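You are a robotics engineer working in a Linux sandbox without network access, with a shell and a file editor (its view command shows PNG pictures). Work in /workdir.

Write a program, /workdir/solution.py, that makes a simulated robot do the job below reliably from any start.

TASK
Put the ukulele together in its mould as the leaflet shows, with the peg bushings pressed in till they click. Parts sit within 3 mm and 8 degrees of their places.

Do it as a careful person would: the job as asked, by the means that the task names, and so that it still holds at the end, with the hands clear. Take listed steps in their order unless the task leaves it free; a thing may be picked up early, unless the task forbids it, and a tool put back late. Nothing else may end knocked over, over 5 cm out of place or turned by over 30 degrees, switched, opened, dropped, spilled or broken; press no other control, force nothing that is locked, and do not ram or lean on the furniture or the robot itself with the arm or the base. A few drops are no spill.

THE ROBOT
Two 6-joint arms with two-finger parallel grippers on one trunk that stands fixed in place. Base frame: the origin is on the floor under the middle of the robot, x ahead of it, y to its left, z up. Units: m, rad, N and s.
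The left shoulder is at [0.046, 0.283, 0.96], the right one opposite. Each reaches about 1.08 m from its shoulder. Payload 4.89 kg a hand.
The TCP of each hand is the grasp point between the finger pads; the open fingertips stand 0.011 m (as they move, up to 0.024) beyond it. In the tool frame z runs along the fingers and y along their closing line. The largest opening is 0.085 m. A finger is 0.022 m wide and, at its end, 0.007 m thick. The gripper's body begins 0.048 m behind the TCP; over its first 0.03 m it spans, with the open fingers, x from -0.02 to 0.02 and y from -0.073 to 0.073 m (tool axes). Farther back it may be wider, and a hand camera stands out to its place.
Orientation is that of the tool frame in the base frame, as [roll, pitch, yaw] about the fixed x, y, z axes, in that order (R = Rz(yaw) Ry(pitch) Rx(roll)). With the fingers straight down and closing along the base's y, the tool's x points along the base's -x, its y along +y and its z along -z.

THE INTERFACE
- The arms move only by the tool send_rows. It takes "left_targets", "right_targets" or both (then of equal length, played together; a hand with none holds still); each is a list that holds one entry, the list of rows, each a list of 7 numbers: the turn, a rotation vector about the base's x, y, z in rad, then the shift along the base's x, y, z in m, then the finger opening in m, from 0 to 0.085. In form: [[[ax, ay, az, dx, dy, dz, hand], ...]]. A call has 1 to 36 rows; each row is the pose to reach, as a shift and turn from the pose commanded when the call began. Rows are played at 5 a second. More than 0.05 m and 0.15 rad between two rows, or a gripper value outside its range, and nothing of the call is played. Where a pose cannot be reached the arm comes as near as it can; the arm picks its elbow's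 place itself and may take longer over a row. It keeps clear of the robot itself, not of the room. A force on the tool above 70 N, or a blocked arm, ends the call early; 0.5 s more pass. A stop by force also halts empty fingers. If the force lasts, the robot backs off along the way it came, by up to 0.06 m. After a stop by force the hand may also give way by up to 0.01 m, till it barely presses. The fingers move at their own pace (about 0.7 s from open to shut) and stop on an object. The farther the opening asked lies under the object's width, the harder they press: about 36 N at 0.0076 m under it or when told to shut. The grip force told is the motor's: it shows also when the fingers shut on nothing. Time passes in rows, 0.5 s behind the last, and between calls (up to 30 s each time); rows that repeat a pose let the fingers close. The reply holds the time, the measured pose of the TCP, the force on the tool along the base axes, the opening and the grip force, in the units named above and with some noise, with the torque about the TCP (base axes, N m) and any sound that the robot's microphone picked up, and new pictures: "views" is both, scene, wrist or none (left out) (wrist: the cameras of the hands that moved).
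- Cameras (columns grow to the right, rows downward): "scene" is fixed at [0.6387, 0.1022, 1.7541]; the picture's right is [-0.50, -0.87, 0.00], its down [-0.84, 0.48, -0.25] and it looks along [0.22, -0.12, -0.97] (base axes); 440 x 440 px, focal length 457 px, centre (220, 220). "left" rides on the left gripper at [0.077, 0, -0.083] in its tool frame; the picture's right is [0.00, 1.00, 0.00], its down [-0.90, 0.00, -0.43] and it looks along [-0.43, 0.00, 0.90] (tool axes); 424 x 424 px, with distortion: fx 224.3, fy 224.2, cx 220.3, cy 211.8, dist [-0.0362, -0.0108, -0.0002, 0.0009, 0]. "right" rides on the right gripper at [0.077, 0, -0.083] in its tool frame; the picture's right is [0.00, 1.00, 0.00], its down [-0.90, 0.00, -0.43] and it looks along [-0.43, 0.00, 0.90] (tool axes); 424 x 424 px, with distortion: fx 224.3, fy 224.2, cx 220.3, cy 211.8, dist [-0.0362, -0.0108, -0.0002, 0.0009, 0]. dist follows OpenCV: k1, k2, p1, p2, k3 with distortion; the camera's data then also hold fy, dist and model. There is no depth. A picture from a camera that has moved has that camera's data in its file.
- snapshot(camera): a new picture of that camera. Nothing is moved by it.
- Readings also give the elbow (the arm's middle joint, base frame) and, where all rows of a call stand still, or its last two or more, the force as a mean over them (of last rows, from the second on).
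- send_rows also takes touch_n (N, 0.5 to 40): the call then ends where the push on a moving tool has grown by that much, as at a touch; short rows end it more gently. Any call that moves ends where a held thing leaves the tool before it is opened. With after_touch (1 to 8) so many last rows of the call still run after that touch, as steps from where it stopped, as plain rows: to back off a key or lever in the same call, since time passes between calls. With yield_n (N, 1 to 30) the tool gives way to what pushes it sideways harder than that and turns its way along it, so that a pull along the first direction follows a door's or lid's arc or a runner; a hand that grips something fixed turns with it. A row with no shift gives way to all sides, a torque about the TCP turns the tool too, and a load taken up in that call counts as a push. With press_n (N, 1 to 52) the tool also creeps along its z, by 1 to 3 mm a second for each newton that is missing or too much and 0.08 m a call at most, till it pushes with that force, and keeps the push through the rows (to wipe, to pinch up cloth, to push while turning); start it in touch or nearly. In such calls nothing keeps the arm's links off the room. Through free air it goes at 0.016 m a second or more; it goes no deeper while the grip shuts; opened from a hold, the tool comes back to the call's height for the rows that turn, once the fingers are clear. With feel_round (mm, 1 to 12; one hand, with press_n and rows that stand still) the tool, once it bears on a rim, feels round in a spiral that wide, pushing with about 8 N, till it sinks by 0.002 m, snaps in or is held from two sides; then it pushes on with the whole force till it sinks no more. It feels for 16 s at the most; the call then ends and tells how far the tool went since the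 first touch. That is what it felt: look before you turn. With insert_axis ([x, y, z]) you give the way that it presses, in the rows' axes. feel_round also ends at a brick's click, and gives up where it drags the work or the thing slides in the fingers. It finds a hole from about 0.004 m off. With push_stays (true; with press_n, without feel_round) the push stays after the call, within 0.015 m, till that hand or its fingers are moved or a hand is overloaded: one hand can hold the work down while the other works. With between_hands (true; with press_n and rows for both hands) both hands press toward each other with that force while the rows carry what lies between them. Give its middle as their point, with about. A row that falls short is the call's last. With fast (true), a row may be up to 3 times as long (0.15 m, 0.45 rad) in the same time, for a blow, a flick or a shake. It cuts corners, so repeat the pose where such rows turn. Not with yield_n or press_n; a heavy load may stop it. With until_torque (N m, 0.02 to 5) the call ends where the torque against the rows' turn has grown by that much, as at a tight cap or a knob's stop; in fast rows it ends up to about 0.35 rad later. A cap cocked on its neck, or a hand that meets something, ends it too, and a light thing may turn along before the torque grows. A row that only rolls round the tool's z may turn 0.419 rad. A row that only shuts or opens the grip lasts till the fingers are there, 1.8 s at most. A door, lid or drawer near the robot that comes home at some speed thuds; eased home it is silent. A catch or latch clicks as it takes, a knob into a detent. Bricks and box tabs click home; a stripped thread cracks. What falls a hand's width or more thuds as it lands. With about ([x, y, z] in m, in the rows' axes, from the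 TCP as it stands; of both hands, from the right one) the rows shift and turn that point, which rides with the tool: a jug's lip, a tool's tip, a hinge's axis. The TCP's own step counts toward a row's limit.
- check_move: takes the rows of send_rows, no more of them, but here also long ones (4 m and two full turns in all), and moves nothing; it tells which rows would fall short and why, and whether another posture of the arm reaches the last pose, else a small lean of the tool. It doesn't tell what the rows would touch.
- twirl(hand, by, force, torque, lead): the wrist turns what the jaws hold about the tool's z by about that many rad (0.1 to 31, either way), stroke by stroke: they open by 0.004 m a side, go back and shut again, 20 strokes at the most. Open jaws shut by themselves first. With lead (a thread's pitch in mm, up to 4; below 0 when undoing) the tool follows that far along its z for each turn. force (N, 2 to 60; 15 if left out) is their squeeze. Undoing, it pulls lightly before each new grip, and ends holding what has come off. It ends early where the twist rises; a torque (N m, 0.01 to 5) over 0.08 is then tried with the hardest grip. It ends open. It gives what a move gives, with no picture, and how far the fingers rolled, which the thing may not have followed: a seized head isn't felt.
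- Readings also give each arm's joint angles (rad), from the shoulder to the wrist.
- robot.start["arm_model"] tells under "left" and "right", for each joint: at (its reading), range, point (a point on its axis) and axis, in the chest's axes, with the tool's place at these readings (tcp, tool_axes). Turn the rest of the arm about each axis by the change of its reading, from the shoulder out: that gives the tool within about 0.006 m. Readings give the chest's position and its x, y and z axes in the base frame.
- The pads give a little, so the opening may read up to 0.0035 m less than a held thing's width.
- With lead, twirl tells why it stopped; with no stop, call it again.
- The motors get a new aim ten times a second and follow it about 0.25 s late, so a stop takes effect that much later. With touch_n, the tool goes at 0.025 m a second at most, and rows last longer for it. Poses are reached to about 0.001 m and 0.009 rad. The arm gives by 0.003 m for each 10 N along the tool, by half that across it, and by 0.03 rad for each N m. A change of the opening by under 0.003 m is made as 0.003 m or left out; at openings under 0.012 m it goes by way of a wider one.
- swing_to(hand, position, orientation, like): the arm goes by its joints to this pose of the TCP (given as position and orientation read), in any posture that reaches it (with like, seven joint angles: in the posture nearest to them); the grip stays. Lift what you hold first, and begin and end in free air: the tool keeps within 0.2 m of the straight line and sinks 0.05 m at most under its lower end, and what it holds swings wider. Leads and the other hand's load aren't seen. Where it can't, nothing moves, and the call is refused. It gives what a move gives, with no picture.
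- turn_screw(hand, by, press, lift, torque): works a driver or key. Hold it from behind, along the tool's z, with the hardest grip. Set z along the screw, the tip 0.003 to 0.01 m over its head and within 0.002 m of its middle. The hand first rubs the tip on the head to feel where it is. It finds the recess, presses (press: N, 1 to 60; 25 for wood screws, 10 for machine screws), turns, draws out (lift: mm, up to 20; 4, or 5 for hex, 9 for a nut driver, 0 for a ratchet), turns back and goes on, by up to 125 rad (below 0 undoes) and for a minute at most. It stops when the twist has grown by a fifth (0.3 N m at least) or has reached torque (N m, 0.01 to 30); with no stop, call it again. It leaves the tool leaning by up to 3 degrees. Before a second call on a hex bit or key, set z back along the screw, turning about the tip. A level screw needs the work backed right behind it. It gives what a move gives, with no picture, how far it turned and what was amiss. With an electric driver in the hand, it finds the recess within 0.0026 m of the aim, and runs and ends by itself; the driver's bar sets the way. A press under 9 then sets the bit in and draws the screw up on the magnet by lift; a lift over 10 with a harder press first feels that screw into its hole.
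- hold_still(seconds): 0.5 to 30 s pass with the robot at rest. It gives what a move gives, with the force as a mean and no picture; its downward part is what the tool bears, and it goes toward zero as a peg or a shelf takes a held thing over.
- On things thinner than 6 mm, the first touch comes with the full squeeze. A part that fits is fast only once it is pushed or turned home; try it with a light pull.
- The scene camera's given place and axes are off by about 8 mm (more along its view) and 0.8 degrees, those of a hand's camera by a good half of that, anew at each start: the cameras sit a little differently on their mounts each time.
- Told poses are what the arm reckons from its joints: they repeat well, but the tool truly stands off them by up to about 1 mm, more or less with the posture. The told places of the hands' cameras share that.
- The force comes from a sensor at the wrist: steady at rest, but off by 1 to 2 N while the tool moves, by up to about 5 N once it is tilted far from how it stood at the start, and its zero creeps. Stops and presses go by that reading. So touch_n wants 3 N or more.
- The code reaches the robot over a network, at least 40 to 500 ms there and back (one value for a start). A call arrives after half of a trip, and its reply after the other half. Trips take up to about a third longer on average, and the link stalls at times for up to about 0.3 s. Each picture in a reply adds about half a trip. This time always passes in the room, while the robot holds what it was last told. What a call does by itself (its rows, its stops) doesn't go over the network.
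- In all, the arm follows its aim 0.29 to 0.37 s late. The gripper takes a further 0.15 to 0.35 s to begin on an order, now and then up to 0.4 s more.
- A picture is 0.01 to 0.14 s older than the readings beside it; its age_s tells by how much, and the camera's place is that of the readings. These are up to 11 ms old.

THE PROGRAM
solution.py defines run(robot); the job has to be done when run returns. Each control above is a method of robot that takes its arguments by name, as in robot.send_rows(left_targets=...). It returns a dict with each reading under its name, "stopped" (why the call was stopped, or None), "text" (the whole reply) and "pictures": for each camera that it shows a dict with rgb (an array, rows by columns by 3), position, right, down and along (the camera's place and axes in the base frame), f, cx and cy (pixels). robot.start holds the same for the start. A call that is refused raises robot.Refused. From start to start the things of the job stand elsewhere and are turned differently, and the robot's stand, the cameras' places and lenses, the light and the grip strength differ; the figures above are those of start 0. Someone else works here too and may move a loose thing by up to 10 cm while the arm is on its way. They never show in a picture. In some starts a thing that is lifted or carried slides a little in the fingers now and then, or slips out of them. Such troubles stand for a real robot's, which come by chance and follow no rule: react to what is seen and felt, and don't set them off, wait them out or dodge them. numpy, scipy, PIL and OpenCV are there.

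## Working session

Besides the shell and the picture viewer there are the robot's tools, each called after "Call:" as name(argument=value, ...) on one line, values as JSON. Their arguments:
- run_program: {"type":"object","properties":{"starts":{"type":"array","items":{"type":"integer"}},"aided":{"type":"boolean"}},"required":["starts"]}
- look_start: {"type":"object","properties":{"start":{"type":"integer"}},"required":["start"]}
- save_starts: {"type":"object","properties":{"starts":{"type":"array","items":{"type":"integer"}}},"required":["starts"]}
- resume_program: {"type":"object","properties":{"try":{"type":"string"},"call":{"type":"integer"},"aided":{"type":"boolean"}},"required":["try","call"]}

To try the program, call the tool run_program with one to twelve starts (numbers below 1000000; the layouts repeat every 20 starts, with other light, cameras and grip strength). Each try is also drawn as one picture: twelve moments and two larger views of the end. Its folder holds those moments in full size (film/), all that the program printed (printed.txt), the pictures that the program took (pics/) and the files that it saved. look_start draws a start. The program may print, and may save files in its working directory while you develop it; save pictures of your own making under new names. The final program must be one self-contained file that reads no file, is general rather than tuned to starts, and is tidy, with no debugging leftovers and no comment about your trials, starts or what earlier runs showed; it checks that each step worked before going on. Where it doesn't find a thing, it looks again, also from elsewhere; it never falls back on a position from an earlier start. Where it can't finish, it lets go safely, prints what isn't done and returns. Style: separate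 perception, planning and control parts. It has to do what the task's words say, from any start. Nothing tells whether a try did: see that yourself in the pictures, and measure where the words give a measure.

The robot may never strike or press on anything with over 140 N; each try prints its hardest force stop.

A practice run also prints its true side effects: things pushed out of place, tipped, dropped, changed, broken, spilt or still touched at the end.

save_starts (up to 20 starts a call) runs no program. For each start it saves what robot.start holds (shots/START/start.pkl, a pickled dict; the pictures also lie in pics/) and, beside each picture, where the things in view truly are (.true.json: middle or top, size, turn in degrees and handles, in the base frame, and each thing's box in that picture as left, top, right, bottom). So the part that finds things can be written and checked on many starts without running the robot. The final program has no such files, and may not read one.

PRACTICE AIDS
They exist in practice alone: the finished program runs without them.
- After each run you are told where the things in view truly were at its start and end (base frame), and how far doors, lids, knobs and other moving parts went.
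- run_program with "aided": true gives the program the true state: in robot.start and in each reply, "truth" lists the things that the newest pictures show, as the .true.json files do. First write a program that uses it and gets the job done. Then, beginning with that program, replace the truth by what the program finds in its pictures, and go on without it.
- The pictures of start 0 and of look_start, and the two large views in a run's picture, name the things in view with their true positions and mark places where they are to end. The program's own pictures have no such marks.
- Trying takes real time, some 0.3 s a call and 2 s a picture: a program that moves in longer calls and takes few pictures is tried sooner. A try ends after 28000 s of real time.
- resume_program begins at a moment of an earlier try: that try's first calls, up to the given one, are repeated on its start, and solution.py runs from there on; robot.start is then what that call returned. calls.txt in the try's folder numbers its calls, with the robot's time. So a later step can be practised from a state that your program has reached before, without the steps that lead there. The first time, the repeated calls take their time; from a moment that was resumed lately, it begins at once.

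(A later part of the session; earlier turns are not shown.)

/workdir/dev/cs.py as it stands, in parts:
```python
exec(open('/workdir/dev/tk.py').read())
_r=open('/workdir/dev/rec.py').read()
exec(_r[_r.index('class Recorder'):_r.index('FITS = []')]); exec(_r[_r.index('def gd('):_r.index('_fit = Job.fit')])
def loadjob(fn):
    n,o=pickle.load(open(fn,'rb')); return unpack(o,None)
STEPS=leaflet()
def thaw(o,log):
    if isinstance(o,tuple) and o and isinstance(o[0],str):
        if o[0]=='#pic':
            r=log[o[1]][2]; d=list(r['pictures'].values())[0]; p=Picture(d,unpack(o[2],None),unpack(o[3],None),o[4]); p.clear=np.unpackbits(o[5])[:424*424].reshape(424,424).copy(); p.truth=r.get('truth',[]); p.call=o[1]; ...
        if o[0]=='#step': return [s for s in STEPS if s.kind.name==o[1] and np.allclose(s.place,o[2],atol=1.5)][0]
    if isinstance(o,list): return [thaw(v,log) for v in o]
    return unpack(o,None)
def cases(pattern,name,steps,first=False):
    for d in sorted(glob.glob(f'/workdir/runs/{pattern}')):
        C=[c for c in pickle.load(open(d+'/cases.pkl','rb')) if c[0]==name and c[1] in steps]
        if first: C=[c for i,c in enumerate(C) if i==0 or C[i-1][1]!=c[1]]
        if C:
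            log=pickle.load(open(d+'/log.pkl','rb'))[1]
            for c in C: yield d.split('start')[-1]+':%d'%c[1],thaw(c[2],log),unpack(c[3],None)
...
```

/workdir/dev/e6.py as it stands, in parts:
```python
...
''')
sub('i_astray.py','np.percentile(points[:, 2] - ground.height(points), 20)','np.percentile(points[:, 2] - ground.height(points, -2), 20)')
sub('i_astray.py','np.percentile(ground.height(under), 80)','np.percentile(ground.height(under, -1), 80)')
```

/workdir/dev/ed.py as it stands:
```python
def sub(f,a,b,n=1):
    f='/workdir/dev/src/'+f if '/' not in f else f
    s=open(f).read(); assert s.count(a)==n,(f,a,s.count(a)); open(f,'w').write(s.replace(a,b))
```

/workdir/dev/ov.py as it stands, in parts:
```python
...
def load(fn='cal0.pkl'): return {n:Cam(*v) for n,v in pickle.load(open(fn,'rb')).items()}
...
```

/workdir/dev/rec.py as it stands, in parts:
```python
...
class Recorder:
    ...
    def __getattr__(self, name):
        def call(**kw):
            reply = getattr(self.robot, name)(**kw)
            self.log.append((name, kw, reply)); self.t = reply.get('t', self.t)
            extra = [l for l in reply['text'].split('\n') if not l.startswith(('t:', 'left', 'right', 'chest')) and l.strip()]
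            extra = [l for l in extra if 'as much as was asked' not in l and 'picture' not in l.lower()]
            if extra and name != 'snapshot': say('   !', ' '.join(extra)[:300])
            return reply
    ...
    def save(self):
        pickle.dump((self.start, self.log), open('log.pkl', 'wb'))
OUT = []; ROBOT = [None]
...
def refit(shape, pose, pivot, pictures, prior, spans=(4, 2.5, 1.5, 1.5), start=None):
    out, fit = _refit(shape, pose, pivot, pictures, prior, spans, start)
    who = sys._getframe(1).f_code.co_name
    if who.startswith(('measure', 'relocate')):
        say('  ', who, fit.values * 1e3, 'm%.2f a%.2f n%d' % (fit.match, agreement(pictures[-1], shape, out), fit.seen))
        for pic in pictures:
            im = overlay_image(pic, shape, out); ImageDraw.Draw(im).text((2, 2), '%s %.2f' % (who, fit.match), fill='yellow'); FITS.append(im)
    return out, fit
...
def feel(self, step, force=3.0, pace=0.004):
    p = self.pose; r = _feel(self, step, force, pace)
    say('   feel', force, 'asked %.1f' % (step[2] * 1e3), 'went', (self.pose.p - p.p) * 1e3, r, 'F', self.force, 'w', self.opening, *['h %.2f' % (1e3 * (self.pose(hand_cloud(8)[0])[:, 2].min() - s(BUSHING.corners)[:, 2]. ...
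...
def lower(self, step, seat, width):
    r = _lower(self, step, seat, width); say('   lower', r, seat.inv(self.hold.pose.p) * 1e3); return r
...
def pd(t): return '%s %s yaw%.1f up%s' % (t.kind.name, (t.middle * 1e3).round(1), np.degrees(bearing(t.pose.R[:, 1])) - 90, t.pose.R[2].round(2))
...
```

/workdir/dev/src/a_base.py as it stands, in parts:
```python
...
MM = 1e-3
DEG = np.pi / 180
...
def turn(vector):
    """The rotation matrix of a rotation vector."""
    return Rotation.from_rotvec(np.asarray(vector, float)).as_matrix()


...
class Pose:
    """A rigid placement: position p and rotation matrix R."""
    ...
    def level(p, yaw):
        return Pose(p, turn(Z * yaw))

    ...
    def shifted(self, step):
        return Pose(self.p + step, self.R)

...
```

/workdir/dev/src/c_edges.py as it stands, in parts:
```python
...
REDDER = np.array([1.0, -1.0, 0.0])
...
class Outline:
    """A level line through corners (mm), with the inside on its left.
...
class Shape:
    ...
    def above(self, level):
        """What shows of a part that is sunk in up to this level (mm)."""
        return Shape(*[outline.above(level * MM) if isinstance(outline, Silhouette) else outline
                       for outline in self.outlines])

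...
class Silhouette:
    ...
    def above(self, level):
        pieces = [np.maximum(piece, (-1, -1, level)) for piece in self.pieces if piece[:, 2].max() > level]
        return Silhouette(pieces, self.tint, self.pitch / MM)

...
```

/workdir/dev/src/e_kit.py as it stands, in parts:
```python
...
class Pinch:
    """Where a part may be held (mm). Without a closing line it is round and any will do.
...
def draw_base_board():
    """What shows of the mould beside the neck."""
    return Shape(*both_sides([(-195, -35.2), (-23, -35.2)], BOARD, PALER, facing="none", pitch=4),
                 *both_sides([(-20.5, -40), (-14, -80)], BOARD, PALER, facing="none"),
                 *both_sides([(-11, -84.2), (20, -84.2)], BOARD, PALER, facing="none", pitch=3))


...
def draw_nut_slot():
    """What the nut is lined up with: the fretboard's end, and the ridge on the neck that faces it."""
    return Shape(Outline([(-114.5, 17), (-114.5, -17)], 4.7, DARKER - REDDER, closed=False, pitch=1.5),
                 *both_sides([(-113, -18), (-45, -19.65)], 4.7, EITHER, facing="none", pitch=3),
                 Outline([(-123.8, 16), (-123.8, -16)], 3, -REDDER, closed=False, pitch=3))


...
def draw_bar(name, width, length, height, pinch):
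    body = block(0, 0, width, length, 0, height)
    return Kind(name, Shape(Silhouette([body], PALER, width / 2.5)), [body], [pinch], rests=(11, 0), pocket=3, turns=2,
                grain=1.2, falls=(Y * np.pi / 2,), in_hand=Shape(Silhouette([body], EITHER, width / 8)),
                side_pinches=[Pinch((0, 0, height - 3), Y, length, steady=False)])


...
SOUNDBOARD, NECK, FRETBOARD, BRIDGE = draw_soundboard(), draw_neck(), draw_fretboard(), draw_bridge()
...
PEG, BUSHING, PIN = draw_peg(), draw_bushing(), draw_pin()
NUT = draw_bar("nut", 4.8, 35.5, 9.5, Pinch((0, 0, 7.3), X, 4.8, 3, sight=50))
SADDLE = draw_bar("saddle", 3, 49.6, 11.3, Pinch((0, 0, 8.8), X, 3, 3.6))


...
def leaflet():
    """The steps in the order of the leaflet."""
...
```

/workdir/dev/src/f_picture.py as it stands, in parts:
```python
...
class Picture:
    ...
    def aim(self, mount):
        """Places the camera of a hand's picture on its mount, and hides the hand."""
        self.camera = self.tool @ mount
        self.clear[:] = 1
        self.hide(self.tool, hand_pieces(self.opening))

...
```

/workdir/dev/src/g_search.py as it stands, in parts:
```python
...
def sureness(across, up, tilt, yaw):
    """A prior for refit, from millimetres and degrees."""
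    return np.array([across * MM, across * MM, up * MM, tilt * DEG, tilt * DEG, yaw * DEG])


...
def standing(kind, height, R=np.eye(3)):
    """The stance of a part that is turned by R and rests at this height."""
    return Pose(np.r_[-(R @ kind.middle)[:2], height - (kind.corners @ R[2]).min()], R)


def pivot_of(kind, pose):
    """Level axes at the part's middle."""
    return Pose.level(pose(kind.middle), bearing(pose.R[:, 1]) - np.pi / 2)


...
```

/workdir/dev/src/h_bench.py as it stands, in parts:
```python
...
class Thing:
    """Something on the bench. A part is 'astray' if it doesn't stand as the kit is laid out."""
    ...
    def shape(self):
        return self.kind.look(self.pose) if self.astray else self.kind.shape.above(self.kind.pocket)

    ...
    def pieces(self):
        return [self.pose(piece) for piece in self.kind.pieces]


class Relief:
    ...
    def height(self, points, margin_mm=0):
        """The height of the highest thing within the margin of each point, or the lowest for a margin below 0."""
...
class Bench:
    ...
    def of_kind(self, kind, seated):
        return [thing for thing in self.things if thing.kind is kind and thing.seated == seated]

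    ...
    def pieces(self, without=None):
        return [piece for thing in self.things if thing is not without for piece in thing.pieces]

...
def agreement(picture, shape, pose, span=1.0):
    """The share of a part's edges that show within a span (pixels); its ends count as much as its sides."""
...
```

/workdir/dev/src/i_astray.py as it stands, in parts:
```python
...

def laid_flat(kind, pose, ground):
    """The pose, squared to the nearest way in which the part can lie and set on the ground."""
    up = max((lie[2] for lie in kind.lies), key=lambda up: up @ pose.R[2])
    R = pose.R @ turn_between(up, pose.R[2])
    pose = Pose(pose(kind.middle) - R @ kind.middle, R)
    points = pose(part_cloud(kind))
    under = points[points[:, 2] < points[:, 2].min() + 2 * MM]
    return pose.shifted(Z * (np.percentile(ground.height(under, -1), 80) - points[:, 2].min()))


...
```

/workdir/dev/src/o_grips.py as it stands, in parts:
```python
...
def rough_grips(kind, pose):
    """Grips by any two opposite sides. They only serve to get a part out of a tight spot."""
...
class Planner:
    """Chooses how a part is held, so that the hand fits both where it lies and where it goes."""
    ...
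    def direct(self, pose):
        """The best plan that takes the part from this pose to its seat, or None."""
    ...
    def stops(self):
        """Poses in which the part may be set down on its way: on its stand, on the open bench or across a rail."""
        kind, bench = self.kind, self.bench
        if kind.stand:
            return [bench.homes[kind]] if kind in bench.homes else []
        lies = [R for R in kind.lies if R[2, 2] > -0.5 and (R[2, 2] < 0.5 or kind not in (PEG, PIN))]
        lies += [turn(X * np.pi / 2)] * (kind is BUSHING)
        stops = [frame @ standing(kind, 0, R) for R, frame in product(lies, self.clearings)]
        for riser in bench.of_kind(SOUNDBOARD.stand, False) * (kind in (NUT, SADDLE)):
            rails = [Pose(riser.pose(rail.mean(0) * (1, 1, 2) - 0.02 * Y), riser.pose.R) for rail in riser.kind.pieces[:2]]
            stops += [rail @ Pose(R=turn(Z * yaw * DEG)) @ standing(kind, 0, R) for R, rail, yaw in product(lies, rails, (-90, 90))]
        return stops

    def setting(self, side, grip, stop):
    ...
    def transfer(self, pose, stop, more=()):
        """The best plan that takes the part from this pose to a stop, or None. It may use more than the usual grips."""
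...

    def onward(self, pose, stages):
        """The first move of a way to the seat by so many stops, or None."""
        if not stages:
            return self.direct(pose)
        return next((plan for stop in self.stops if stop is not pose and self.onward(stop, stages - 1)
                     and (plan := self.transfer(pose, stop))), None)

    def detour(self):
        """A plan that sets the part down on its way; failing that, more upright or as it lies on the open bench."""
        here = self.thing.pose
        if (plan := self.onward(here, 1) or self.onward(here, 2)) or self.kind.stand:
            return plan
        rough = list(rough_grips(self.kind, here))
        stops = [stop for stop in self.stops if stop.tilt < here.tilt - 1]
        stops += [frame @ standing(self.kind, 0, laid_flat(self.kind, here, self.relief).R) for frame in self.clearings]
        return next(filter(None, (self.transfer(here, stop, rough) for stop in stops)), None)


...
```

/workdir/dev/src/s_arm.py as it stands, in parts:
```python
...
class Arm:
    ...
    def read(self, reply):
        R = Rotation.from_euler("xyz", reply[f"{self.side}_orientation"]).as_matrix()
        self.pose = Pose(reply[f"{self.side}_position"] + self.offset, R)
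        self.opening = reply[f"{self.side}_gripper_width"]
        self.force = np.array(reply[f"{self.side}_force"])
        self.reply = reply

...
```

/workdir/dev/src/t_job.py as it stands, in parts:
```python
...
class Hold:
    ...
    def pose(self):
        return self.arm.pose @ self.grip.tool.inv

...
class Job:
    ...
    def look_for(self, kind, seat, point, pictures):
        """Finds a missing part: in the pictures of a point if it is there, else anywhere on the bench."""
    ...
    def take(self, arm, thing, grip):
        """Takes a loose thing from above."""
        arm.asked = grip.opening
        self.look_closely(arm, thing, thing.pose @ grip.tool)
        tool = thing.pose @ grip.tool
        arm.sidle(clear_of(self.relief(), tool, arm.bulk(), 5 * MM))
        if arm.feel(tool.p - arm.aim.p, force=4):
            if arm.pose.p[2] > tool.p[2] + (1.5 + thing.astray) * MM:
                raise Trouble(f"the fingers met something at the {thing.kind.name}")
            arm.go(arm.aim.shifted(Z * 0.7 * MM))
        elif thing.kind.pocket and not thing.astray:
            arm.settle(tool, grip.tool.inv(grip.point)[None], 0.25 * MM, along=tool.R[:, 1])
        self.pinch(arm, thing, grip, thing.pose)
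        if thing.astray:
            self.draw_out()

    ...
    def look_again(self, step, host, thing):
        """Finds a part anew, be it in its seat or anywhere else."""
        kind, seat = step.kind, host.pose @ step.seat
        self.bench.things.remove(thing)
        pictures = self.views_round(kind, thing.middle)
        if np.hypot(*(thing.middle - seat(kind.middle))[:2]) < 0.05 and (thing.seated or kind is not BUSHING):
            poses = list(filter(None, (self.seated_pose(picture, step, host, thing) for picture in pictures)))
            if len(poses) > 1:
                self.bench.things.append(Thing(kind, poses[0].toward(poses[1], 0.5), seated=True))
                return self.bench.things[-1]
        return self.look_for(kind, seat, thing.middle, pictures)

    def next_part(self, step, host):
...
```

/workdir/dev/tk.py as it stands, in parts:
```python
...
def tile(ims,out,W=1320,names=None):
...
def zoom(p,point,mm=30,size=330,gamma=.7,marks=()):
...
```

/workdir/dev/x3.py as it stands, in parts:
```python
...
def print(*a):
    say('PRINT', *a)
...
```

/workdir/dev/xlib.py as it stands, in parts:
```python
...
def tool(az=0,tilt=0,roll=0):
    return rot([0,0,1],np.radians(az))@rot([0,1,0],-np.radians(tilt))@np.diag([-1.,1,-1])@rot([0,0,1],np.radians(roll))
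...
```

View /workdir/v/a.png

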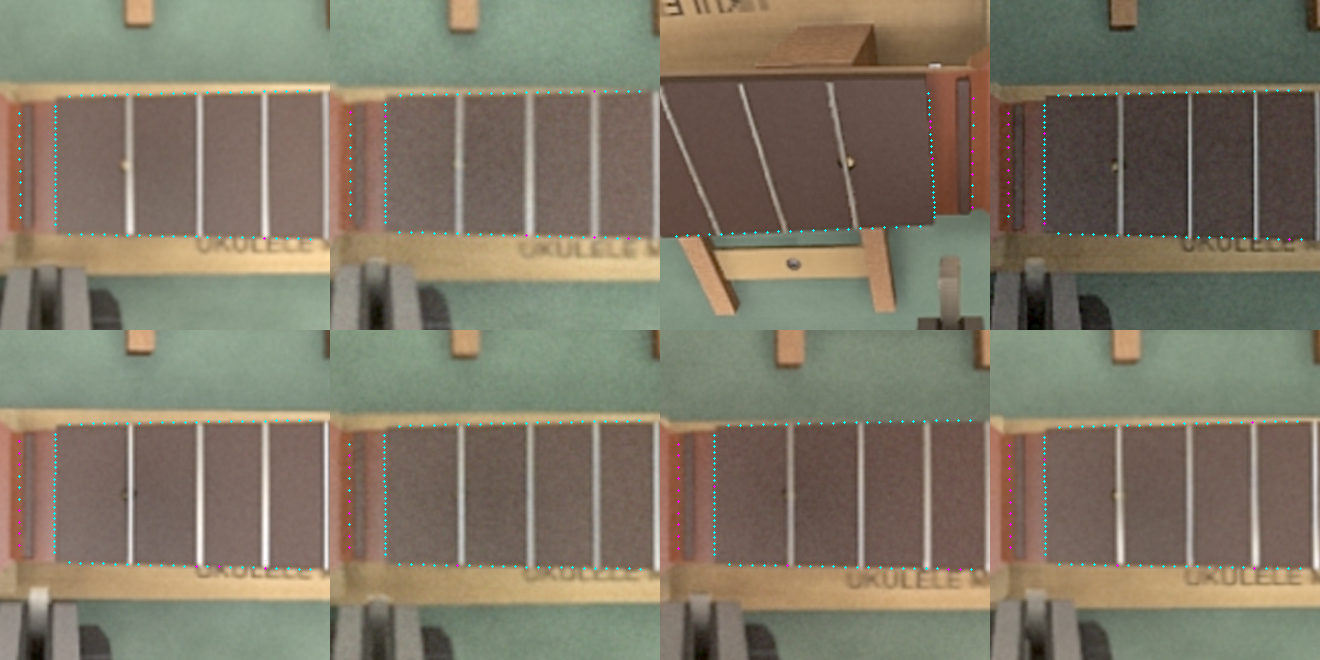

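```bash
cd /workdir/dev; python - <<'E'
from ed import sub
sub('e_kit.py','''the fretboard's end, and the ridge on the neck that faces it."""''','''the fretboard's end."""''')
sub('e_kit.py''','''pitch=3),
                 Outline([(-123.8, 16), (-123.8, -16)], 3, -REDDER, closed=False, pitch=3))''','''pitch=3))''')
E
python p1.py ../runs/040_start131/state00.pkl 2>&1 | cut -c1-170 | tail -20; python d1.py ../runs/040_start131/state00.pkl 1 14 15 2>&1 | cut -c1-330
```

```text
   fetch rows 37 step 10 0.02 reach True minclear 6.0 gap med 9 max 53 [0.76 0.2  0.76]
1 long brace right A [  0 -10] w7 lean34 az0 2.0s 0.2s rows 56 step 10 0.10 reach True minclear 5.0 gap med 11 max 37
2 soundboard left A [34. 24.] w67 lean38 az-26 0.7s 0.2s rows 47 step 10 0.00 reach True minclear 5.0 gap med 9 max 44
3 tuning peg left A [0 0] w13 lean26 az-30 0.5s 0.1s rows 44 step 10 0.00 reach True minclear 5.0 gap med 6 max 58
4 tuning peg left A [0 0] w13 lean26 az-30 0.2s 0.2s rows 39 step 10 0.00 reach True minclear 5.0 gap med 6 max 54
5 tuning peg left A [0 0] w13 lean26 az-30 0.3s 0.2s rows 44 step 10 0.00 reach True minclear 5.0 gap med 6 max 55
6 tuning peg left A [0 0] w13 lean18 az-60 0.4s 0.2s rows 48 step 10 0.00 reach True minclear 6.0 gap med 6 max 58
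7 neck left A [-115    0] w39 lean38 az-90 0.2s 0.1s rows 15 step 9 0.00 reach True minclear 6.0 gap med 25 max 42
8 peg bushing left A [0 0] w12 lean26 az-30 0.6s 0.2s rows 61 step 10 0.01 reach True minclear 6.0 gap med 13 max 66
9 peg bushing left A [0 0] w12 lean26 az-30 0.4s 0.2s rows 63 step 10 0.02 reach True minclear 6.0 gap med 8 max 67
10 peg bushing left A [0 0] w12 lean26 az-30 0.3s 0.3s rows 68 step 10 0.01 reach True minclear 6.0 gap med 12 max 66
11 peg bushing left A [0 0] w12 lean26 az-30 0.2s 0.2s rows 70 step 10 0.01 reach True minclear 6.0 gap med 9 max 65
12 fretboard left A [0 0] w41 lean42 az-90 0.6s 0.1s rows 50 step 10 0.00 reach True minclear 5.0 gap med 12 max 68
13 bridge right A [0 0] w24 lean26 az0 0.7s 0.2s rows 61 step 10 0.10 reach True minclear 6.0 gap med 7 max 60
14 nut left B [0 0] w4 lean14 az0 0.3s 0.1s rows 52 step 10 0.03 reach True minclear 6.0 gap med 6 max 66
15 saddle right A [0 0] w3 lean26 az0 0.3s 0.1s rows 22 step 10 0.10 reach True minclear 5.0 gap med 6 max 58
16 bridge pin right A [0 0] w7 lean14 az-15 0.8s 0.1s rows 42 step 10 0.01 reach True minclear 6.0 gap med 6 max 61
17 bridge pin right A [0 0] w7 lean10 az0 0.5s 0.1s rows 38 step 10 0.00 reach True minclear 5.0 gap med 6 max 61
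18 bridge pin right A [0 0] w7 lean10 az-30 0.4s 0.1s rows 33 step 10 0.01 reach True minclear 5.0 gap med 6 max 59
19 bridge pin right A [0 0] w7 lean6 az-30 0.2s 0.1s rows 28 step 10 0.01 reach True minclear 5.0 gap med 7 max 61
14 nut [808.7 -76.3 758.9] yaw-57.8 up[0. 0. 1.] | DIRECT 0s
14 nut [859.7  45.1 742.5] yaw-178.1 up[-1.  0.  0.] | l B 0.0 w35 lean0 az0 up[-1.  0.  0.] 9s | l B -5.0 w35 lean40 az0 up[0. 0. 1.] 0s | DIRECT 0s
14 nut [962.3 128.3 816.6] yaw-166.6 up[0. 0. 1.] | DIRECT 0s
14 nut [812.4 -78.7 756.5] yaw8.6 up[-1.  0.  0.] | l B 0.0 w35 lean0 az0 up[-1.  0.  0.] 9s | l B -5.0 w35 lean40 az0 up[0. 0. 1.] 0s | DIRECT 0s
14 nut [845.8   0.7 742.5] yaw2.3 up[-1.  0.  0.] | l B 0.0 w35 lean0 az0 up[-1.  0.  0.] 9s | l B -5.0 w35 lean40 az0 up[0. 0. 1.] 0s | DIRECT 0s
14 nut [896.1 161.5 744.8] yaw-69.1 up[0. 0. 1.] | DIRECT 0s
14 nut [781.6 -65.3 758.9] yaw-35.0 up[0. 0. 1.] | DIRECT 0s
14 nut [857.6  17.  744.8] yaw-257.0 up[0. 0. 1.] | DIRECT 0s
14 nut [955.9 141.8 816.6] yaw-23.2 up[0. 0. 1.] | l A -0.0 w35 lean10 az-23 up[0. 0. 1.] 0s | DIRECT 0s
14 nut [741.6 -70.7 744.8] yaw44.0 up[0. 0. 1.] | DIRECT 0s
14 nut [810.9 -39.7 758.9] yaw29.7 up[0. 0. 1.] | DIRECT 0s
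14 nut [951.7 160.7 814.3] yaw8.1 up[-1.  0.  0.] | l A -6.0 w35 lean10 az8 up[-1.  0.  0.] 9s | l B -5.0 w35 lean40 az0 up[0. 0. 1.] 0s | DIRECT 0s
15 saddle [ 775.6 -203.9  755.6] yaw-22.6 up[-1.  0.  0.] | r B 0.0 w49 lean0 az-23 up[-1.  0.  0.] 10s | l B 0.0 w49 lean0 az0 up[-1.  0.  0.] 9s | l B 0.0 w49 lean0 az0 up[-1.  0.  0.] 11s | l B 0.0 w49 lean0 az0 up[-1.  0.  0.] 13s | l B 0.0 w49 lean0 az0 up[-1.  0.  0.] 11s
15 saddle [ 893.1 -169.8  812.5] yaw6.7 up[0. 0. 1.] | DIRECT 0s
15 saddle [ 966.9 -220.   812.5] yaw89.2 up[0. 0. 1.] | DIRECT 0s
15 saddle [ 799.1 -183.2  759.8] yaw-14.6 up[0. 0. 1.] | DIRECT 0s
15 saddle [ 773.9 -225.4  759.8] yaw-179.1 up[0. 0. 1.] | DIRECT 0s
15 saddle [ 945.  -197.   812.5] yaw-103.3 up[0. 0. 1.] | DIRECT 0s
15 saddle [ 786.9 -200.2  759.8] yaw-37.0 up[0. 0. 1.] | DIRECT 0s
15 saddle [ 786.6 -202.4  755.6] yaw-219.2 up[-1.  0.  0.] | r B 0.0 w49 lean0 az141 up[-1.  0.  0.] 12s | l B 0.0 w49 lean0 az0 up[-1.  0.  0.] 14s | l B 0.0 w49 lean0 az0 up[-1.  0.  0.] 10s | l B 0.0 w49 lean0 az0 up[-1.  0.  0.] 10s | l B 0.0 w49 lean0 az0 up[-1.  0.  0.] 9s
15 saddle [ 962.6 -186.6  812.5] yaw-86.7 up[0. 0. 1.] | sweep [-23. -39.   0.] tipz 10 9s | DIRECT 0s
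15 saddle [ 814.4 -211.1  759.8] yaw-154.1 up[0. 0. 1.] | DIRECT 0s
15 saddle [ 844.4 -169.3  745.7] yaw-191.4 up[0. 0. 1.] | l A -8.0 w49 lean30 az-11 up[0. 0. 1.] 0s | DIRECT 0s
15 saddle [ 912.9 -139.2  812.5] yaw-25.5 up[0. 0. 1.] | DIRECT 0s
```

```bash
cd /workdir/dev; cat > e2.py <<'E'
exec(open('/workdir/dev/cs.py').read())
import time
job=loadjob(sys.argv[1]); b=job.bench; k=int(sys.argv[2])
for step in STEPS[:k]:
    host,thing=b.of_kind(step.host,True)[0],b.of_kind(step.kind,False)[0]
    thing.pose,thing.seated=host.pose@step.seat,True
step=STEPS[k]; host=b.of_kind(step.host,True)[0]; thing=b.of_kind(step.kind,False)[0]; kind=step.kind
thing.pose=Pose((.845,.0,b.floor))@standing(kind,0,kind.lies[1]); thing.astray=True
P=Planner(b,job.models,thing,step,host.pose)
rails=P.stops[-8:]
for s in P.stops[:3]+rails: print(pd(Thing(kind,s)),'direct',bool(P.direct(s)),'from here',bool(P.transfer(thing.pose,s)), 'to', [i for i,t in enumerate(P.stops) if t.tilt<.1 and s.tilt>1 and P.transfer(s,t)])
E
python e2.py ../runs/040_start131/state00.pkl 15; python e2.py ../runs/040_start131/state00.pkl 14
```

```text
saddle [705.1 265.6 745.7] yaw-90.0 up[0. 0. 1.] direct True from here False to []
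saddle [705.1 265.6 745.7] yaw-270.0 up[0. 0. 1.] direct True from here False to []
saddle [705.1 265.6 745.7] yaw0.0 up[0. 0. 1.] direct True from here False to []
saddle [736.8 318.5 757.7] yaw-180.0 up[0. 0. 1.] direct True from here False to []
saddle [736.8 318.5 757.7] yaw0.0 up[0. 0. 1.] direct True from here False to []
saddle [736.9 171.5 757.7] yaw-180.0 up[0. 0. 1.] direct True from here False to []
saddle [736.9 171.5 757.7] yaw0.0 up[0. 0. 1.] direct True from here False to []
saddle [736.8 318.5 753.6] yaw-180.0 up[-1.  0.  0.] direct False from here True to [0, 1, 2, 3, 4, 5, 6, 7, 8, 9, 10, 11, 12, 14, 16, 17, 20, 21, 23, 49, 51]
saddle [736.8 318.5 753.6] yaw0.0 up[-1.  0.  0.] direct False from here True to []
saddle [736.9 171.5 753.6] yaw-180.0 up[-1.  0.  0.] direct False from here True to [0, 1, 2, 3, 4, 5, 6, 7, 8, 9, 10, 11, 12, 13, 14, 16, 17, 20, 21, 23, 49, 51]
saddle [736.9 171.5 753.6] yaw0.0 up[-1.  0.  0.] direct False from here True to []
nut [705.1 265.6 744.8] yaw-90.0 up[0. 0. 1.] direct True from here False to []
nut [705.1 265.6 744.8] yaw-270.0 up[0. 0. 1.] direct True from here False to []
nut [705.1 265.6 744.8] yaw0.0 up[0. 0. 1.] direct True from here False to []
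nut [736.8 318.5 756.8] yaw-180.0 up[0. 0. 1.] direct True from here False to []
nut [736.8 318.5 756.8] yaw0.0 up[0. 0. 1.] direct True from here False to []
nut [736.9 171.5 756.8] yaw-180.0 up[0. 0. 1.] direct True from here False to []
nut [736.9 171.5 756.8] yaw0.0 up[0. 0. 1.] direct True from here False to []
nut [736.8 318.5 754.5] yaw-180.0 up[-1.  0.  0.] direct False from here True to [0, 1, 2, 3, 4, 5, 6, 7, 9, 10, 11, 12, 13, 14, 16, 17, 20, 21, 23, 49, 51]
nut [736.8 318.5 754.5] yaw0.0 up[-1.  0.  0.] direct False from here True to []
nut [736.9 171.5 754.5] yaw-180.0 up[-1.  0.  0.] direct False from here True to [0, 1, 2, 3, 4, 5, 6, 7, 8, 9, 10, 11, 12, 13, 14, 16, 17, 18, 20, 21, 23, 49, 51]
nut [736.9 171.5 754.5] yaw0.0 up[-1.  0.  0.] direct False from here True to []
```

```bash
cd /workdir/dev; python - <<'E'
from ed import sub
sub('o_grips.py','''on its stand, on the open bench or across a rail."""''','''on its stand, across a rail or on the open bench."""''')
sub('o_grips.py','''        stops = [frame @ standing(kind, 0, R) for R, frame in product(lies, self.clearings)]
        for riser in bench.of_kind(SOUNDBOARD.stand, False) * (kind in (NUT, SADDLE)):
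            rails = [Pose(riser.pose(rail.mean(0) * (1, 1, 2) - 0.02 * Y), riser.pose.R) for rail in riser.kind.pieces[:2]]
            stops += [rail @ Pose(R=turn(Z * yaw * DEG)) @ standing(kind, 0, R) for R, rail, yaw in product(lies, rails, (-90, 90))]
        return stops
''','''        rails = [riser.pose @ Pose.level(rail.mean(0) * (1, 1, 2) - 0.02 * Y, yaw * DEG)
                 for riser in bench.of_kind(SOUNDBOARD.stand, False) * (kind in BARS)
                 for rail, yaw in product(riser.kind.pieces[:2], (-90, 90))]
        return [frame @ standing(kind, 0, R) for R, frame in product(lies, rails + self.clearings)]
''')
sub('o_grips.py','''    def onward(self, pose, stages):''','''    def onward(self, pose, stages, more=()):''')
sub('o_grips.py','''and (plan := self.transfer(pose, stop))), None)''','''and (plan := self.transfer(pose, stop, more))), None)''')
sub('o_grips.py','''        if (plan := self.onward(here, 1) or self.onward(here, 2)) or self.kind.stand:
            return plan
        rough = list(rough_grips(self.kind, here))
''','''        if (plan := self.onward(here, 1)) or self.kind.stand:
            return plan
        rough = tuple(rough_grips(self.kind, here))
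        if plan := self.onward(here, 1, rough) or self.onward(here, 2, rough):
            return plan
''')
sub('e_kit.py','''NUT = draw_bar("nut", 4.8, 35.5, 9.5, Pinch((0, 0, 7.3), X, 4.8, 3, sight=50))
SADDLE = draw_bar("saddle", 3, 49.6, 11.3, Pinch((0, 0, 8.8), X, 3, 3.6))
''','''NUT, SADDLE = BARS = (draw_bar("nut", 4.8, 35.5, 9.5, Pinch((0, 0, 7.3), X, 4.8, 3, sight=50)),
                      draw_bar("saddle", 3, 49.6, 11.3, Pinch((0, 0, 8.8), X, 3, 3.6)))
''')
sub('i_astray.py','''def laid_flat(kind''','''def read_like(kind, pose, before):
    """A bar looks the same from above and below, so on its side its top is taken to point as it did before."""
    if kind in BARS and pose.tilt > 1 and pose.R[:, 2] @ before.R[:, 2] < 0:
        return pose @ Pose(2 * kind.middle, turn(X * np.pi))
    return pose


def laid_flat(kind''')
sub('t_job.py','''        return self.look_for(kind, seat, thing.middle, pictures)
''','''        found = self.look_for(kind, seat, thing.middle, pictures)
        found.pose = read_like(kind, found.pose, thing.pose)
        return found
''')
sub('t_job.py','''        if arm.feel(tool.p - arm.aim.p, force=4):
''','''        is_flat = thing.astray and np.ptp(thing.pose(thing.kind.corners)[:, 2]) < 5.5 * MM
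        if arm.feel(tool.p - arm.aim.p - Z * is_flat * MM, force=4):
''')
E
python d1.py ../runs/040_start131/state00.pkl 1 14 15 2>&1 | grep -v "1.\] | DIRECT" | cut -c1-330;  python d1.py ../runs/040_start131/state00.pkl 2 15 15 2>&1 | grep -v "1.\] | DIRECT" | cut -c1-330
```

```text
14 nut [859.7  45.1 742.5] yaw-178.1 up[-1.  0.  0.] | r B 9.0 w35 lean44 az2 up[0. 0. 1.] 3s | DIRECT 0s
14 nut [812.4 -78.7 756.5] yaw8.6 up[-1.  0.  0.] | l B 0.0 w35 lean0 az0 up[-1.  0.  0.] 3s | r B 0.0 w35 lean45 az0 up[0. 0. 1.] 0s | DIRECT 0s
14 nut [845.8   0.7 742.5] yaw2.3 up[-1.  0.  0.] | l B -0.0 w35 lean0 az0 up[-1.  0.  0.] 3s | r B 0.0 w35 lean45 az0 up[0. 0. 1.] 0s | DIRECT 0s
14 nut [955.9 141.8 816.6] yaw-23.2 up[0. 0. 1.] | l A -0.0 w35 lean10 az-23 up[0. 0. 1.] 0s | DIRECT 0s
14 nut [951.7 160.7 814.3] yaw8.1 up[-1.  0.  0.] | l A -8.0 w35 lean8 az8 up[-1.  0.  0.] 3s | r B 0.0 w35 lean45 az0 up[0. 0. 1.] 0s | DIRECT 0s
15 saddle [ 775.6 -203.9  755.6] yaw-22.6 up[-1.  0.  0.] | l A -10.0 w49 lean12 az-23 up[-1.  0.  0.] 4s | r A -10.0 w49 lean44 az0 up[0. 0. 1.] 2s | l B 0.0 w49 lean5 az0 up[0. 0. 1.] 1s | l B 0.0 w49 lean5 az0 up[0. 0. 1.] 1s | l B 0.0 w49 lean5 az0 up[0. 0. 1.] 1s
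15 saddle [ 786.6 -202.4  755.6] yaw-219.2 up[-1.  0.  0.] | r B 10.0 w49 lean44 az-39 up[0. 0. 1.] 2s | l B 0.0 w49 lean5 az0 up[0. 0. 1.] 1s | l B 0.0 w49 lean5 az0 up[0. 0. 1.] 1s | l B 0.0 w49 lean5 az0 up[0. 0. 1.] 1s | l B 0.0 w49 lean5 az0 up[0. 0. 1.] 1s
15 saddle [ 962.6 -186.6  812.5] yaw-86.7 up[0. 0. 1.] | sweep [-23. -39.   0.] tipz 10 16s | DIRECT 0s
15 saddle [ 844.4 -169.3  745.7] yaw-191.4 up[0. 0. 1.] | l B 8.0 w49 lean30 az-11 up[0. 0. 1.] 1s | l B 0.0 w49 lean5 az0 up[0. 0. 1.] 0s | l B 0.0 w49 lean5 az0 up[0. 0. 1.] 0s | l B 0.0 w49 lean5 az0 up[0. 0. 1.] 0s | l B 0.0 w49 lean5 az0 up[0. 0. 1.] 0s
15 saddle [ 788.2 -212.7  755.6] yaw-106.0 up[-1.  0.  0.] | r B 10.0 w49 lean44 az74 up[0. 0. 1.] 3s | l B 0.0 w49 lean5 az0 up[0. 0. 1.] 1s | l B 0.0 w49 lean5 az0 up[0. 0. 1.] 1s | l B 0.0 w49 lean5 az0 up[0. 0. 1.] 1s | l B 0.0 w49 lean5 az0 up[0. 0. 1.] 1s
15 saddle [ 905.1 -190.1  808.4] yaw-155.0 up[-1.  0.  0.] | r B 10.0 w49 lean44 az25 up[0. 0. 1.] 3s | l B 0.0 w49 lean5 az0 up[0. 0. 1.] 1s | l B 0.0 w49 lean5 az0 up[0. 0. 1.] 1s | l B 0.0 w49 lean5 az0 up[0. 0. 1.] 1s | l B 0.0 w49 lean5 az0 up[0. 0. 1.] 1s
15 saddle [ 914.6 -156.9  812.5] yaw-205.5 up[0. 0. 1.] | r A -6.0 w49 lean40 az-26 up[0. 0. 1.] 0s | l B 0.0 w49 lean5 az0 up[0. 0. 1.] 0s | l B 0.0 w49 lean5 az0 up[0. 0. 1.] 0s | l B 0.0 w49 lean5 az0 up[0. 0. 1.] 0s | l B 0.0 w49 lean5 az0 up[0. 0. 1.] 0s
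15 saddle [ 924.5 -123.4  808.4] yaw-257.8 up[-1.  0.  0.] | l A -10.0 w49 lean44 az-78 up[0. 0. 1.] 1s | l B 0.0 w49 lean5 az0 up[0. 0. 1.] 1s | l B 0.0 w49 lean5 az0 up[0. 0. 1.] 1s | l B 0.0 w49 lean5 az0 up[0. 0. 1.] 1s | l B 0.0 w49 lean5 az0 up[0. 0. 1.] 1s
15 saddle [ 794.4 -198.9  755.6] yaw-29.5 up[-1.  0.  0.] | r A -10.0 w11 lean32 az-120 up[-1.  0.  0.] 4s | r A -10.0 w49 lean44 az0 up[0. 0. 1.] 2s | l B 0.0 w49 lean5 az0 up[0. 0. 1.] 1s | l B 0.0 w49 lean5 az0 up[0. 0. 1.] 1s | l B 0.0 w49 lean5 az0 up[0. 0. 1.] 1s
15 saddle [ 910.7 -195.4  808.4] yaw-6.0 up[-1.  0.  0.] | r A 0.0 w11 lean0 az105 up[-1.  0.  0.] 5s | l A -10.0 w49 lean44 az0 up[0. 0. 1.] 3s | l B 0.0 w49 lean5 az0 up[0. 0. 1.] 1s | l B 0.0 w49 lean5 az0 up[0. 0. 1.] 1s | l B 0.0 w49 lean5 az0 up[0. 0. 1.] 1s
15 saddle [ 977.6 -201.7  812.5] yaw-170.0 up[0. 0. 1.] | sweep [-39. -22.   0.] tipz 1 13s | DIRECT 0s
15 saddle [ 823.9 -192.5  759.8] yaw-2.0 up[0. 0. 1.] | l A -6.0 w49 lean20 az-2 up[0. 0. 1.] 0s | l B 0.0 w49 lean5 az0 up[0. 0. 1.] 0s | l B 0.0 w49 lean5 az0 up[0. 0. 1.] 0s | l B 0.0 w49 lean5 az0 up[0. 0. 1.] 0s | l B 0.0 w49 lean5 az0 up[0. 0. 1.] 0s
15 saddle [1004.4 -142.6  812.5] yaw-185.2 up[0. 0. 1.] | r A -8.0 w49 lean40 az-5 up[0. 0. 1.] 0s | l B 0.0 w49 lean5 az0 up[0. 0. 1.] 0s | l B 0.0 w49 lean5 az0 up[0. 0. 1.] 0s | l B 0.0 w49 lean5 az0 up[0. 0. 1.] 0s | l B 0.0 w49 lean5 az0 up[0. 0. 1.] 0s
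15 saddle [ 797.7 -212.   755.6] yaw-112.3 up[-1.  0.  0.] | r B 10.0 w49 lean44 az68 up[0. 0. 1.] 3s | l B 0.0 w49 lean5 az0 up[0. 0. 1.] 1s | l B 0.0 w49 lean5 az0 up[0. 0. 1.] 1s | l B 0.0 w49 lean5 az0 up[0. 0. 1.] 1s | l B 0.0 w49 lean5 az0 up[0. 0. 1.] 1s
15 saddle [ 917.4 -169.9  812.5] yaw-183.9 up[0. 0. 1.] | r A -6.0 w49 lean40 az-4 up[0. 0. 1.] 0s | l B 0.0 w49 lean5 az0 up[0. 0. 1.] 0s | l B 0.0 w49 lean5 az0 up[0. 0. 1.] 0s | l B 0.0 w49 lean5 az0 up[0. 0. 1.] 0s | l B 0.0 w49 lean5 az0 up[0. 0. 1.] 0s
15 saddle [ 936.3 -187.7  808.4] yaw-262.5 up[-1.  0.  0.] | r B 10.0 w11 lean40 az8 up[-1.  0.  0.] 4s | r A -10.0 w49 lean44 az0 up[0. 0. 1.] 3s | l B 0.0 w49 lean5 az0 up[0. 0. 1.] 1s | l B 0.0 w49 lean5 az0 up[0. 0. 1.] 1s | l B 0.0 w49 lean5 az0 up[0. 0. 1.] 1s
15 saddle [ 994.6 -197.7  808.4] yaw-94.4 up[-1.  0.  0.] | r A -10.0 w11 lean16 az-4 up[-1.  0.  0.] 10s | l A -10.0 w49 lean44 az176 up[0. 0. 1.] 2s | l B 0.0 w49 lean5 az0 up[0. 0. 1.] 1s | l B 0.0 w49 lean5 az0 up[0. 0. 1.] 1s | l B 0.0 w49 lean5 az0 up[0. 0. 1.] 1s
15 saddle [ 771.3 -168.9  755.6] yaw-3.0 up[-1.  0.  0.] | l A -10.0 w49 lean8 az-3 up[-1.  0.  0.] 3s | r A -10.0 w49 lean44 az0 up[0. 0. 1.] 2s | l B 0.0 w49 lean5 az0 up[0. 0. 1.] 1s | l B 0.0 w49 lean5 az0 up[0. 0. 1.] 1s | l B 0.0 w49 lean5 az0 up[0. 0. 1.] 1s
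15 saddle [ 902.2 -196.6  808.4] yaw9.2 up[-1.  0.  0.] | r A -10.0 w11 lean32 az-81 up[-1.  0.  0.] 3s | r A -10.0 w49 lean44 az0 up[0. 0. 1.] 2s | l B 0.0 w49 lean5 az0 up[0. 0. 1.] 1s | l B 0.0 w49 lean5 az0 up[0. 0. 1.] 1s | l B 0.0 w49 lean5 az0 up[0. 0. 1.] 1s
15 saddle [ 842.2 -223.2  741.6] yaw9.4 up[-1.  0.  0.] | r B 10.0 w49 lean32 az9 up[-1.  0.  0.] 13s | l A -10.0 w49 lean44 az-81 up[0. 0. 1.] 3s | l B 0.0 w49 lean5 az0 up[0. 0. 1.] 1s | l B 0.0 w49 lean5 az0 up[0. 0. 1.] 1s | l B 0.0 w49 lean5 az0 up[0. 0. 1.] 1s
```

```bash
cd /workdir/dev; python - <<'E'
from ed import sub
sub('i_astray.py','''    return pose.shifted(Z * (np.percentile(ground.height(under, -1), 80) - points[:, 2].min()))
''','''    level = max(np.percentile(ground.height(under, -1), 80), ground.height(pose(kind.middle), -2))
    return pose.shifted(Z * (level - points[:, 2].min()))
''')
E
python d1.py ../runs/040_start131/state00.pkl 2 15 15 2>&1 | grep -v "1.\] | DIRECT" | cut -c1-250; cat d7.py | head -30
```

```text
15 saddle [ 788.2 -212.7  755.6] yaw-106.0 up[-1.  0.  0.] | r B 10.0 w49 lean44 az74 up[0. 0. 1.] 2s | DIRECT 0s
15 saddle [ 905.1 -190.1  808.4] yaw-155.0 up[-1.  0.  0.] | r B 10.0 w49 lean44 az25 up[0. 0. 1.] 1s | DIRECT 0s
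15 saddle [ 914.6 -156.9  812.5] yaw-205.5 up[0. 0. 1.] | r A -6.0 w49 lean40 az-26 up[0. 0. 1.] 0s | DIRECT 0s
15 saddle [ 924.5 -123.4  808.4] yaw-257.8 up[-1.  0.  0.] | l A -10.0 w49 lean44 az-78 up[0. 0. 1.] 1s | DIRECT 0s
15 saddle [ 794.4 -198.9  755.6] yaw-29.5 up[-1.  0.  0.] | r A -10.0 w11 lean32 az-120 up[-1.  0.  0.] 2s | r A -5.0 w49 lean45 az0 up[0. 0. 1.] 0s | DIRECT 0s
15 saddle [ 910.7 -195.4  808.4] yaw-6.0 up[-1.  0.  0.] | r A 0.0 w11 lean0 az105 up[-1.  0.  0.] 3s | l A 0.0 w49 lean45 az0 up[0. 0. 1.] 0s | DIRECT 0s
15 saddle [ 977.6 -201.7  812.5] yaw-170.0 up[0. 0. 1.] | sweep [-39. -22.   0.] tipz 1 9s | DIRECT 0s
15 saddle [ 823.9 -192.5  759.8] yaw-2.0 up[0. 0. 1.] | l A -6.0 w49 lean20 az-2 up[0. 0. 1.] 0s | DIRECT 0s
15 saddle [1004.4 -142.6  812.5] yaw-185.2 up[0. 0. 1.] | r A -8.0 w49 lean40 az-5 up[0. 0. 1.] 0s | DIRECT 0s
15 saddle [ 797.7 -212.   755.6] yaw-112.3 up[-1.  0.  0.] | r B 10.0 w49 lean44 az68 up[0. 0. 1.] 2s | DIRECT 0s
15 saddle [ 917.4 -169.9  812.5] yaw-183.9 up[0. 0. 1.] | r A -6.0 w49 lean40 az-4 up[0. 0. 1.] 0s | DIRECT 0s
15 saddle [ 936.3 -187.7  808.4] yaw-262.5 up[-1.  0.  0.] | r B 10.0 w11 lean40 az8 up[-1.  0.  0.] 3s | r A -5.0 w49 lean45 az0 up[0. 0. 1.] 0s | DIRECT 0s
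15 saddle [ 994.6 -197.7  808.4] yaw-94.4 up[-1.  0.  0.] | r A -10.0 w11 lean16 az-4 up[-1.  0.  0.] 10s | l A -10.0 w49 lean44 az176 up[0. 0. 1.] 3s | DIRECT 0s
15 saddle [ 771.3 -168.9  755.6] yaw-3.0 up[-1.  0.  0.] | l A -10.0 w49 lean8 az-3 up[-1.  0.  0.] 3s | r A -5.0 w49 lean45 az0 up[0. 0. 1.] 0s | DIRECT 0s
15 saddle [ 902.2 -196.6  808.4] yaw9.2 up[-1.  0.  0.] | r A -10.0 w11 lean32 az-81 up[-1.  0.  0.] 3s | r A -5.0 w49 lean45 az0 up[0. 0. 1.] 0s | DIRECT 0s
15 saddle [ 842.2 -223.2  741.6] yaw9.4 up[-1.  0.  0.] | r B 10.0 w49 lean32 az9 up[-1.  0.  0.] 13s | l A -10.0 w49 lean44 az-81 up[0. 0. 1.] 2s | DIRECT 0s
exec(open('/workdir/dev/cs.py').read())
import time,re
job=loadjob(f'/workdir/runs/041_start144/state00.pkl'); b=job.bench; kind=SHORT_BRACE; t=b.of_kind(kind,False)[0]
print(b.mould.p)
for R0,xs in ((np.eye(3),(997.3,998.5)),(turn(Y*np.pi/2),(999.8,1001))):
  for x in xs:
    for y in range(130,280,20):
        t.pose=standing(kind,b.floor,R0).shifted((x*MM,y*MM,0))
        f=plan_ferry(b,job.models['left'],t)
        p=None if f else plan_shove(b,job.models['left'],t)
        if p:
            way=p[-1].p-p[0].p; fr,half=lying_frame(kind,t.pose)
            print(x,y,'lean %.0f az %.0f skew %.0f'%(np.degrees(np.arccos(-p[0].R[2,2])),np.degrees(bearing(p[0].R[:,2])),np.degrees(wrap(bearing(p[0].R[:,1])-bearing(fr.R[:,1]),np.pi))),way*1e3,'depth %.1f'%((fr(half*(0,-1,1))[2]-p[0](hand_cloud(0)[0])[:,2].min())*1e3))
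        else: print(x,y,'ferry' if f else 'NONE')
```

```bash
cd /workdir/dev; python - <<'E'
from ed import sub
sub('/workdir/dev/rec.py','''            self.log.append((name, kw, reply)); self.t''','''            with open('log.pkls', 'ab') as f: pickle.dump((name, kw, reply), f)
            self.log.append((name, kw, {k: v for k, v in reply.items() if k != 'pictures'})); self.t''')
sub('/workdir/dev/rec.py','''        pickle.dump((self.start, self.log), open('log.pkl', 'wb'))''','''        pickle.dump(self.start, open('start.pkl', 'wb'))''')
sub('/workdir/dev/rec.py','''            extra = [l for l in extra if 'as much as was asked' not in l and 'picture' not in l.lower()]''','''            extra = [l for l in extra if 'as much as was asked' not in l and 'picture' not in l.lower() and not l.startswith('stops so far')]''')
sub('/workdir/dev/cs.py','''pickle.load(open(d+'/log.pkl','rb'))[1]''','''load_log(d)''')
sub('/workdir/dev/cs.py','''STEPS=leaflet()
''','''STEPS=leaflet()
def load_log(d):
    if os.path.exists(d+'/log.pkl'): return pickle.load(open(d+'/log.pkl','rb'))[1]
    L=[]
    with open(d+'/log.pkls','rb') as f:
        while True:
            try: L.append(pickle.load(f))
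            except EOFError: return L
''')
sub('/workdir/dev/cs.py','''        C=[c for c in pickle.load''','''        if not os.path.exists(d+'/cases.pkl'): continue
        C=[c for c in pickle.load''')
sub('/workdir/dev/cs.py','''and np.allclose(s.place,o[2],atol=1.5)]''','''and (s.kind is NUT or np.allclose(s.place,o[2],atol=1.5))]''')
E
grep -n "log.pkl" *.py | cut -c1-100 | head; df -h /workdir | tail -1; cat > e3.py <<'E'
exec(open('/workdir/dev/cs.py').read())
def sc(p,step,seat):
    kind=step.kind; shape=kind.shape.above(step.sunk).on_any_ground
    pose=refit(shape,seat,pivot_of(kind,seat),[p],sureness(1.5,.5,.3,0 if kind.is_round else 2),(4,3,2,1.5,1.5))[0]
    return '%.2f/%.1f'%(agreement(p,shape,pose),1e3*np.linalg.norm(pose.p-seat.p))
for k in (3,8,16):
  for name,(p,step,seat),r in cases('042*','measure_seated',[k],first=True):
    host=seat@step.seat.inv
    print(name,'pos',sc(p,step,seat),'neg',[sc(p,STEPS[j],host@STEPS[j].seat) for j in range(k+1,k+4)])
E
python e3.py
```

```text
c4.py:2:for n in sorted(glob.glob('/workdir/runs/'+sys.argv[1]+'*/log.pkl')):
cs.py:8:    if os.path.exists(d+'/log.pkl'): return pickle.load(open(d+'/log.pkl','rb'))[1]
cs.py:10:    with open(d+'/log.pkls','rb') as f:
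d5.py:4:    st,log=pickle.load(open(f'/workdir/runs/{run}/log.pkl','rb'))
d8.py:2:d='/workdir/runs/042_start171'; job=loadjob(d+'/state13.pkl'); st,log=pickle.load(open(d+'/l
f1.py:4:L={e['name']:e for e in pickle.load(open('../runs/004_start0/log.pkl','rb'))}
f2.py:3:L={e['name']:e for e in pickle.load(open('../runs/005_start0/log.pkl','rb'))}
f2.py:4:L.update({e['name']:e for e in pickle.load(open('../runs/004_start0/log.pkl','rb'))})
f3.py:3:L=pickle.load(open('../runs/004_start0/log.pkl','rb'))+pickle.load(open('../runs/005_start0/
fc.py:12:        st,log=pickle.load(open(d+'/log.pkl','rb')); states=[(pickle.load(open(f,'rb'))[0],
/dev/vda        252G   12G   71G  14% /
161:3 pos 1.00/0.9 neg ['0.00/0.0', '0.35/3.4', '0.31/1.4']
164:3 pos 0.98/0.7 neg ['0.38/1.8', '0.25/2.2', '0.28/1.9']
166:3 pos 1.00/0.6 neg ['0.00/0.0', '0.25/3.1', '0.29/1.2']
168:3 pos 0.98/0.7 neg ['0.00/0.0', '0.29/2.6', '0.39/1.1']
171:3 pos 0.91/0.2 neg ['0.00/0.0', '0.34/1.6', '0.21/0.2']
172:3 pos 1.00/0.5 neg ['0.00/0.0', '0.25/2.7', '0.32/1.5']
173:3 pos 1.00/0.6 neg ['0.44/0.7', '0.32/3.6', '0.29/1.6']
174:3 pos 0.56/1.8 neg ['0.17/0.2', '0.30/1.3', '0.26/1.6']
178:3 pos 1.00/0.5 neg ['0.00/0.0', '0.24/3.2', '0.27/2.0']
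179:3 pos 0.86/0.3 neg ['0.26/1.0', '0.19/1.2', '0.24/0.8']
161:8 pos 1.00/0.2 neg ['0.00/0.0', '0.30/2.3', '0.28/2.2']
164:8 pos 1.00/0.6 neg ['0.00/0.0', '0.39/1.9', '0.25/2.1']
166:8 pos 1.00/0.2 neg ['0.00/0.0', '0.33/2.4', '0.16/2.3']
168:8 pos 1.00/0.3 neg ['0.00/0.0', '0.52/2.6', '0.50/2.2']
171:8 pos 1.00/0.5 neg ['0.00/0.0', '0.17/3.3', '0.36/2.3']
172:8 pos 1.00/0.6 neg ['0.00/0.0', '0.14/2.4', '0.28/2.2']
173:8 pos 1.00/0.7 neg ['0.00/0.0', '0.28/2.0', '0.34/2.2']
178:8 pos 1.00/0.3 neg ['0.00/0.0', '0.25/2.2', '0.27/2.1']
179:8 pos 1.00/0.7 neg ['0.00/0.0', '0.22/2.9', '0.25/2.1']
161:16 pos 0.56/0.6 neg ['0.42/1.8', '0.65/0.9', '0.00/0.0']
164:16 pos 0.82/0.6 neg ['0.52/1.1', '0.64/0.8', '0.65/1.3']
166:16 pos 0.62/0.7 neg ['0.43/1.1', '0.52/0.9', '0.50/1.0']
168:16 pos 0.62/0.6 neg ['0.21/2.0', '0.55/1.4', '0.80/1.1']
171:16 pos 0.68/0.9 neg ['0.88/1.3', '0.00/0.0', '0.00/0.0']
172:16 pos 0.82/0.4 neg ['0.30/1.6', '0.65/1.0', '0.33/1.1']
173:16 pos 0.54/0.8 neg ['0.57/1.5', '1.00/1.9', '0.00/0.0']
178:16 pos 0.67/0.5 neg ['0.61/1.7', '0.67/1.3', '0.00/0.0']
179:16 pos 0.79/0.8 neg ['0.67/1.0', '0.00/0.0', '0.00/0.0']
```

```bash
cd /workdir/dev; cat > e4.py <<'E'
exec(open('/workdir/dev/cs.py').read())
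ims=[];names=[]
for name,(p,step,seat),r in cases('042*','measure_seated',[17],first=True):
    ims.append(zoom(p,seat((0,0,.027)),24,330,.7)); names.append(name)
tile(ims[:8],'a',names=names)
E
python e4.py
```

```text
(no output)
```

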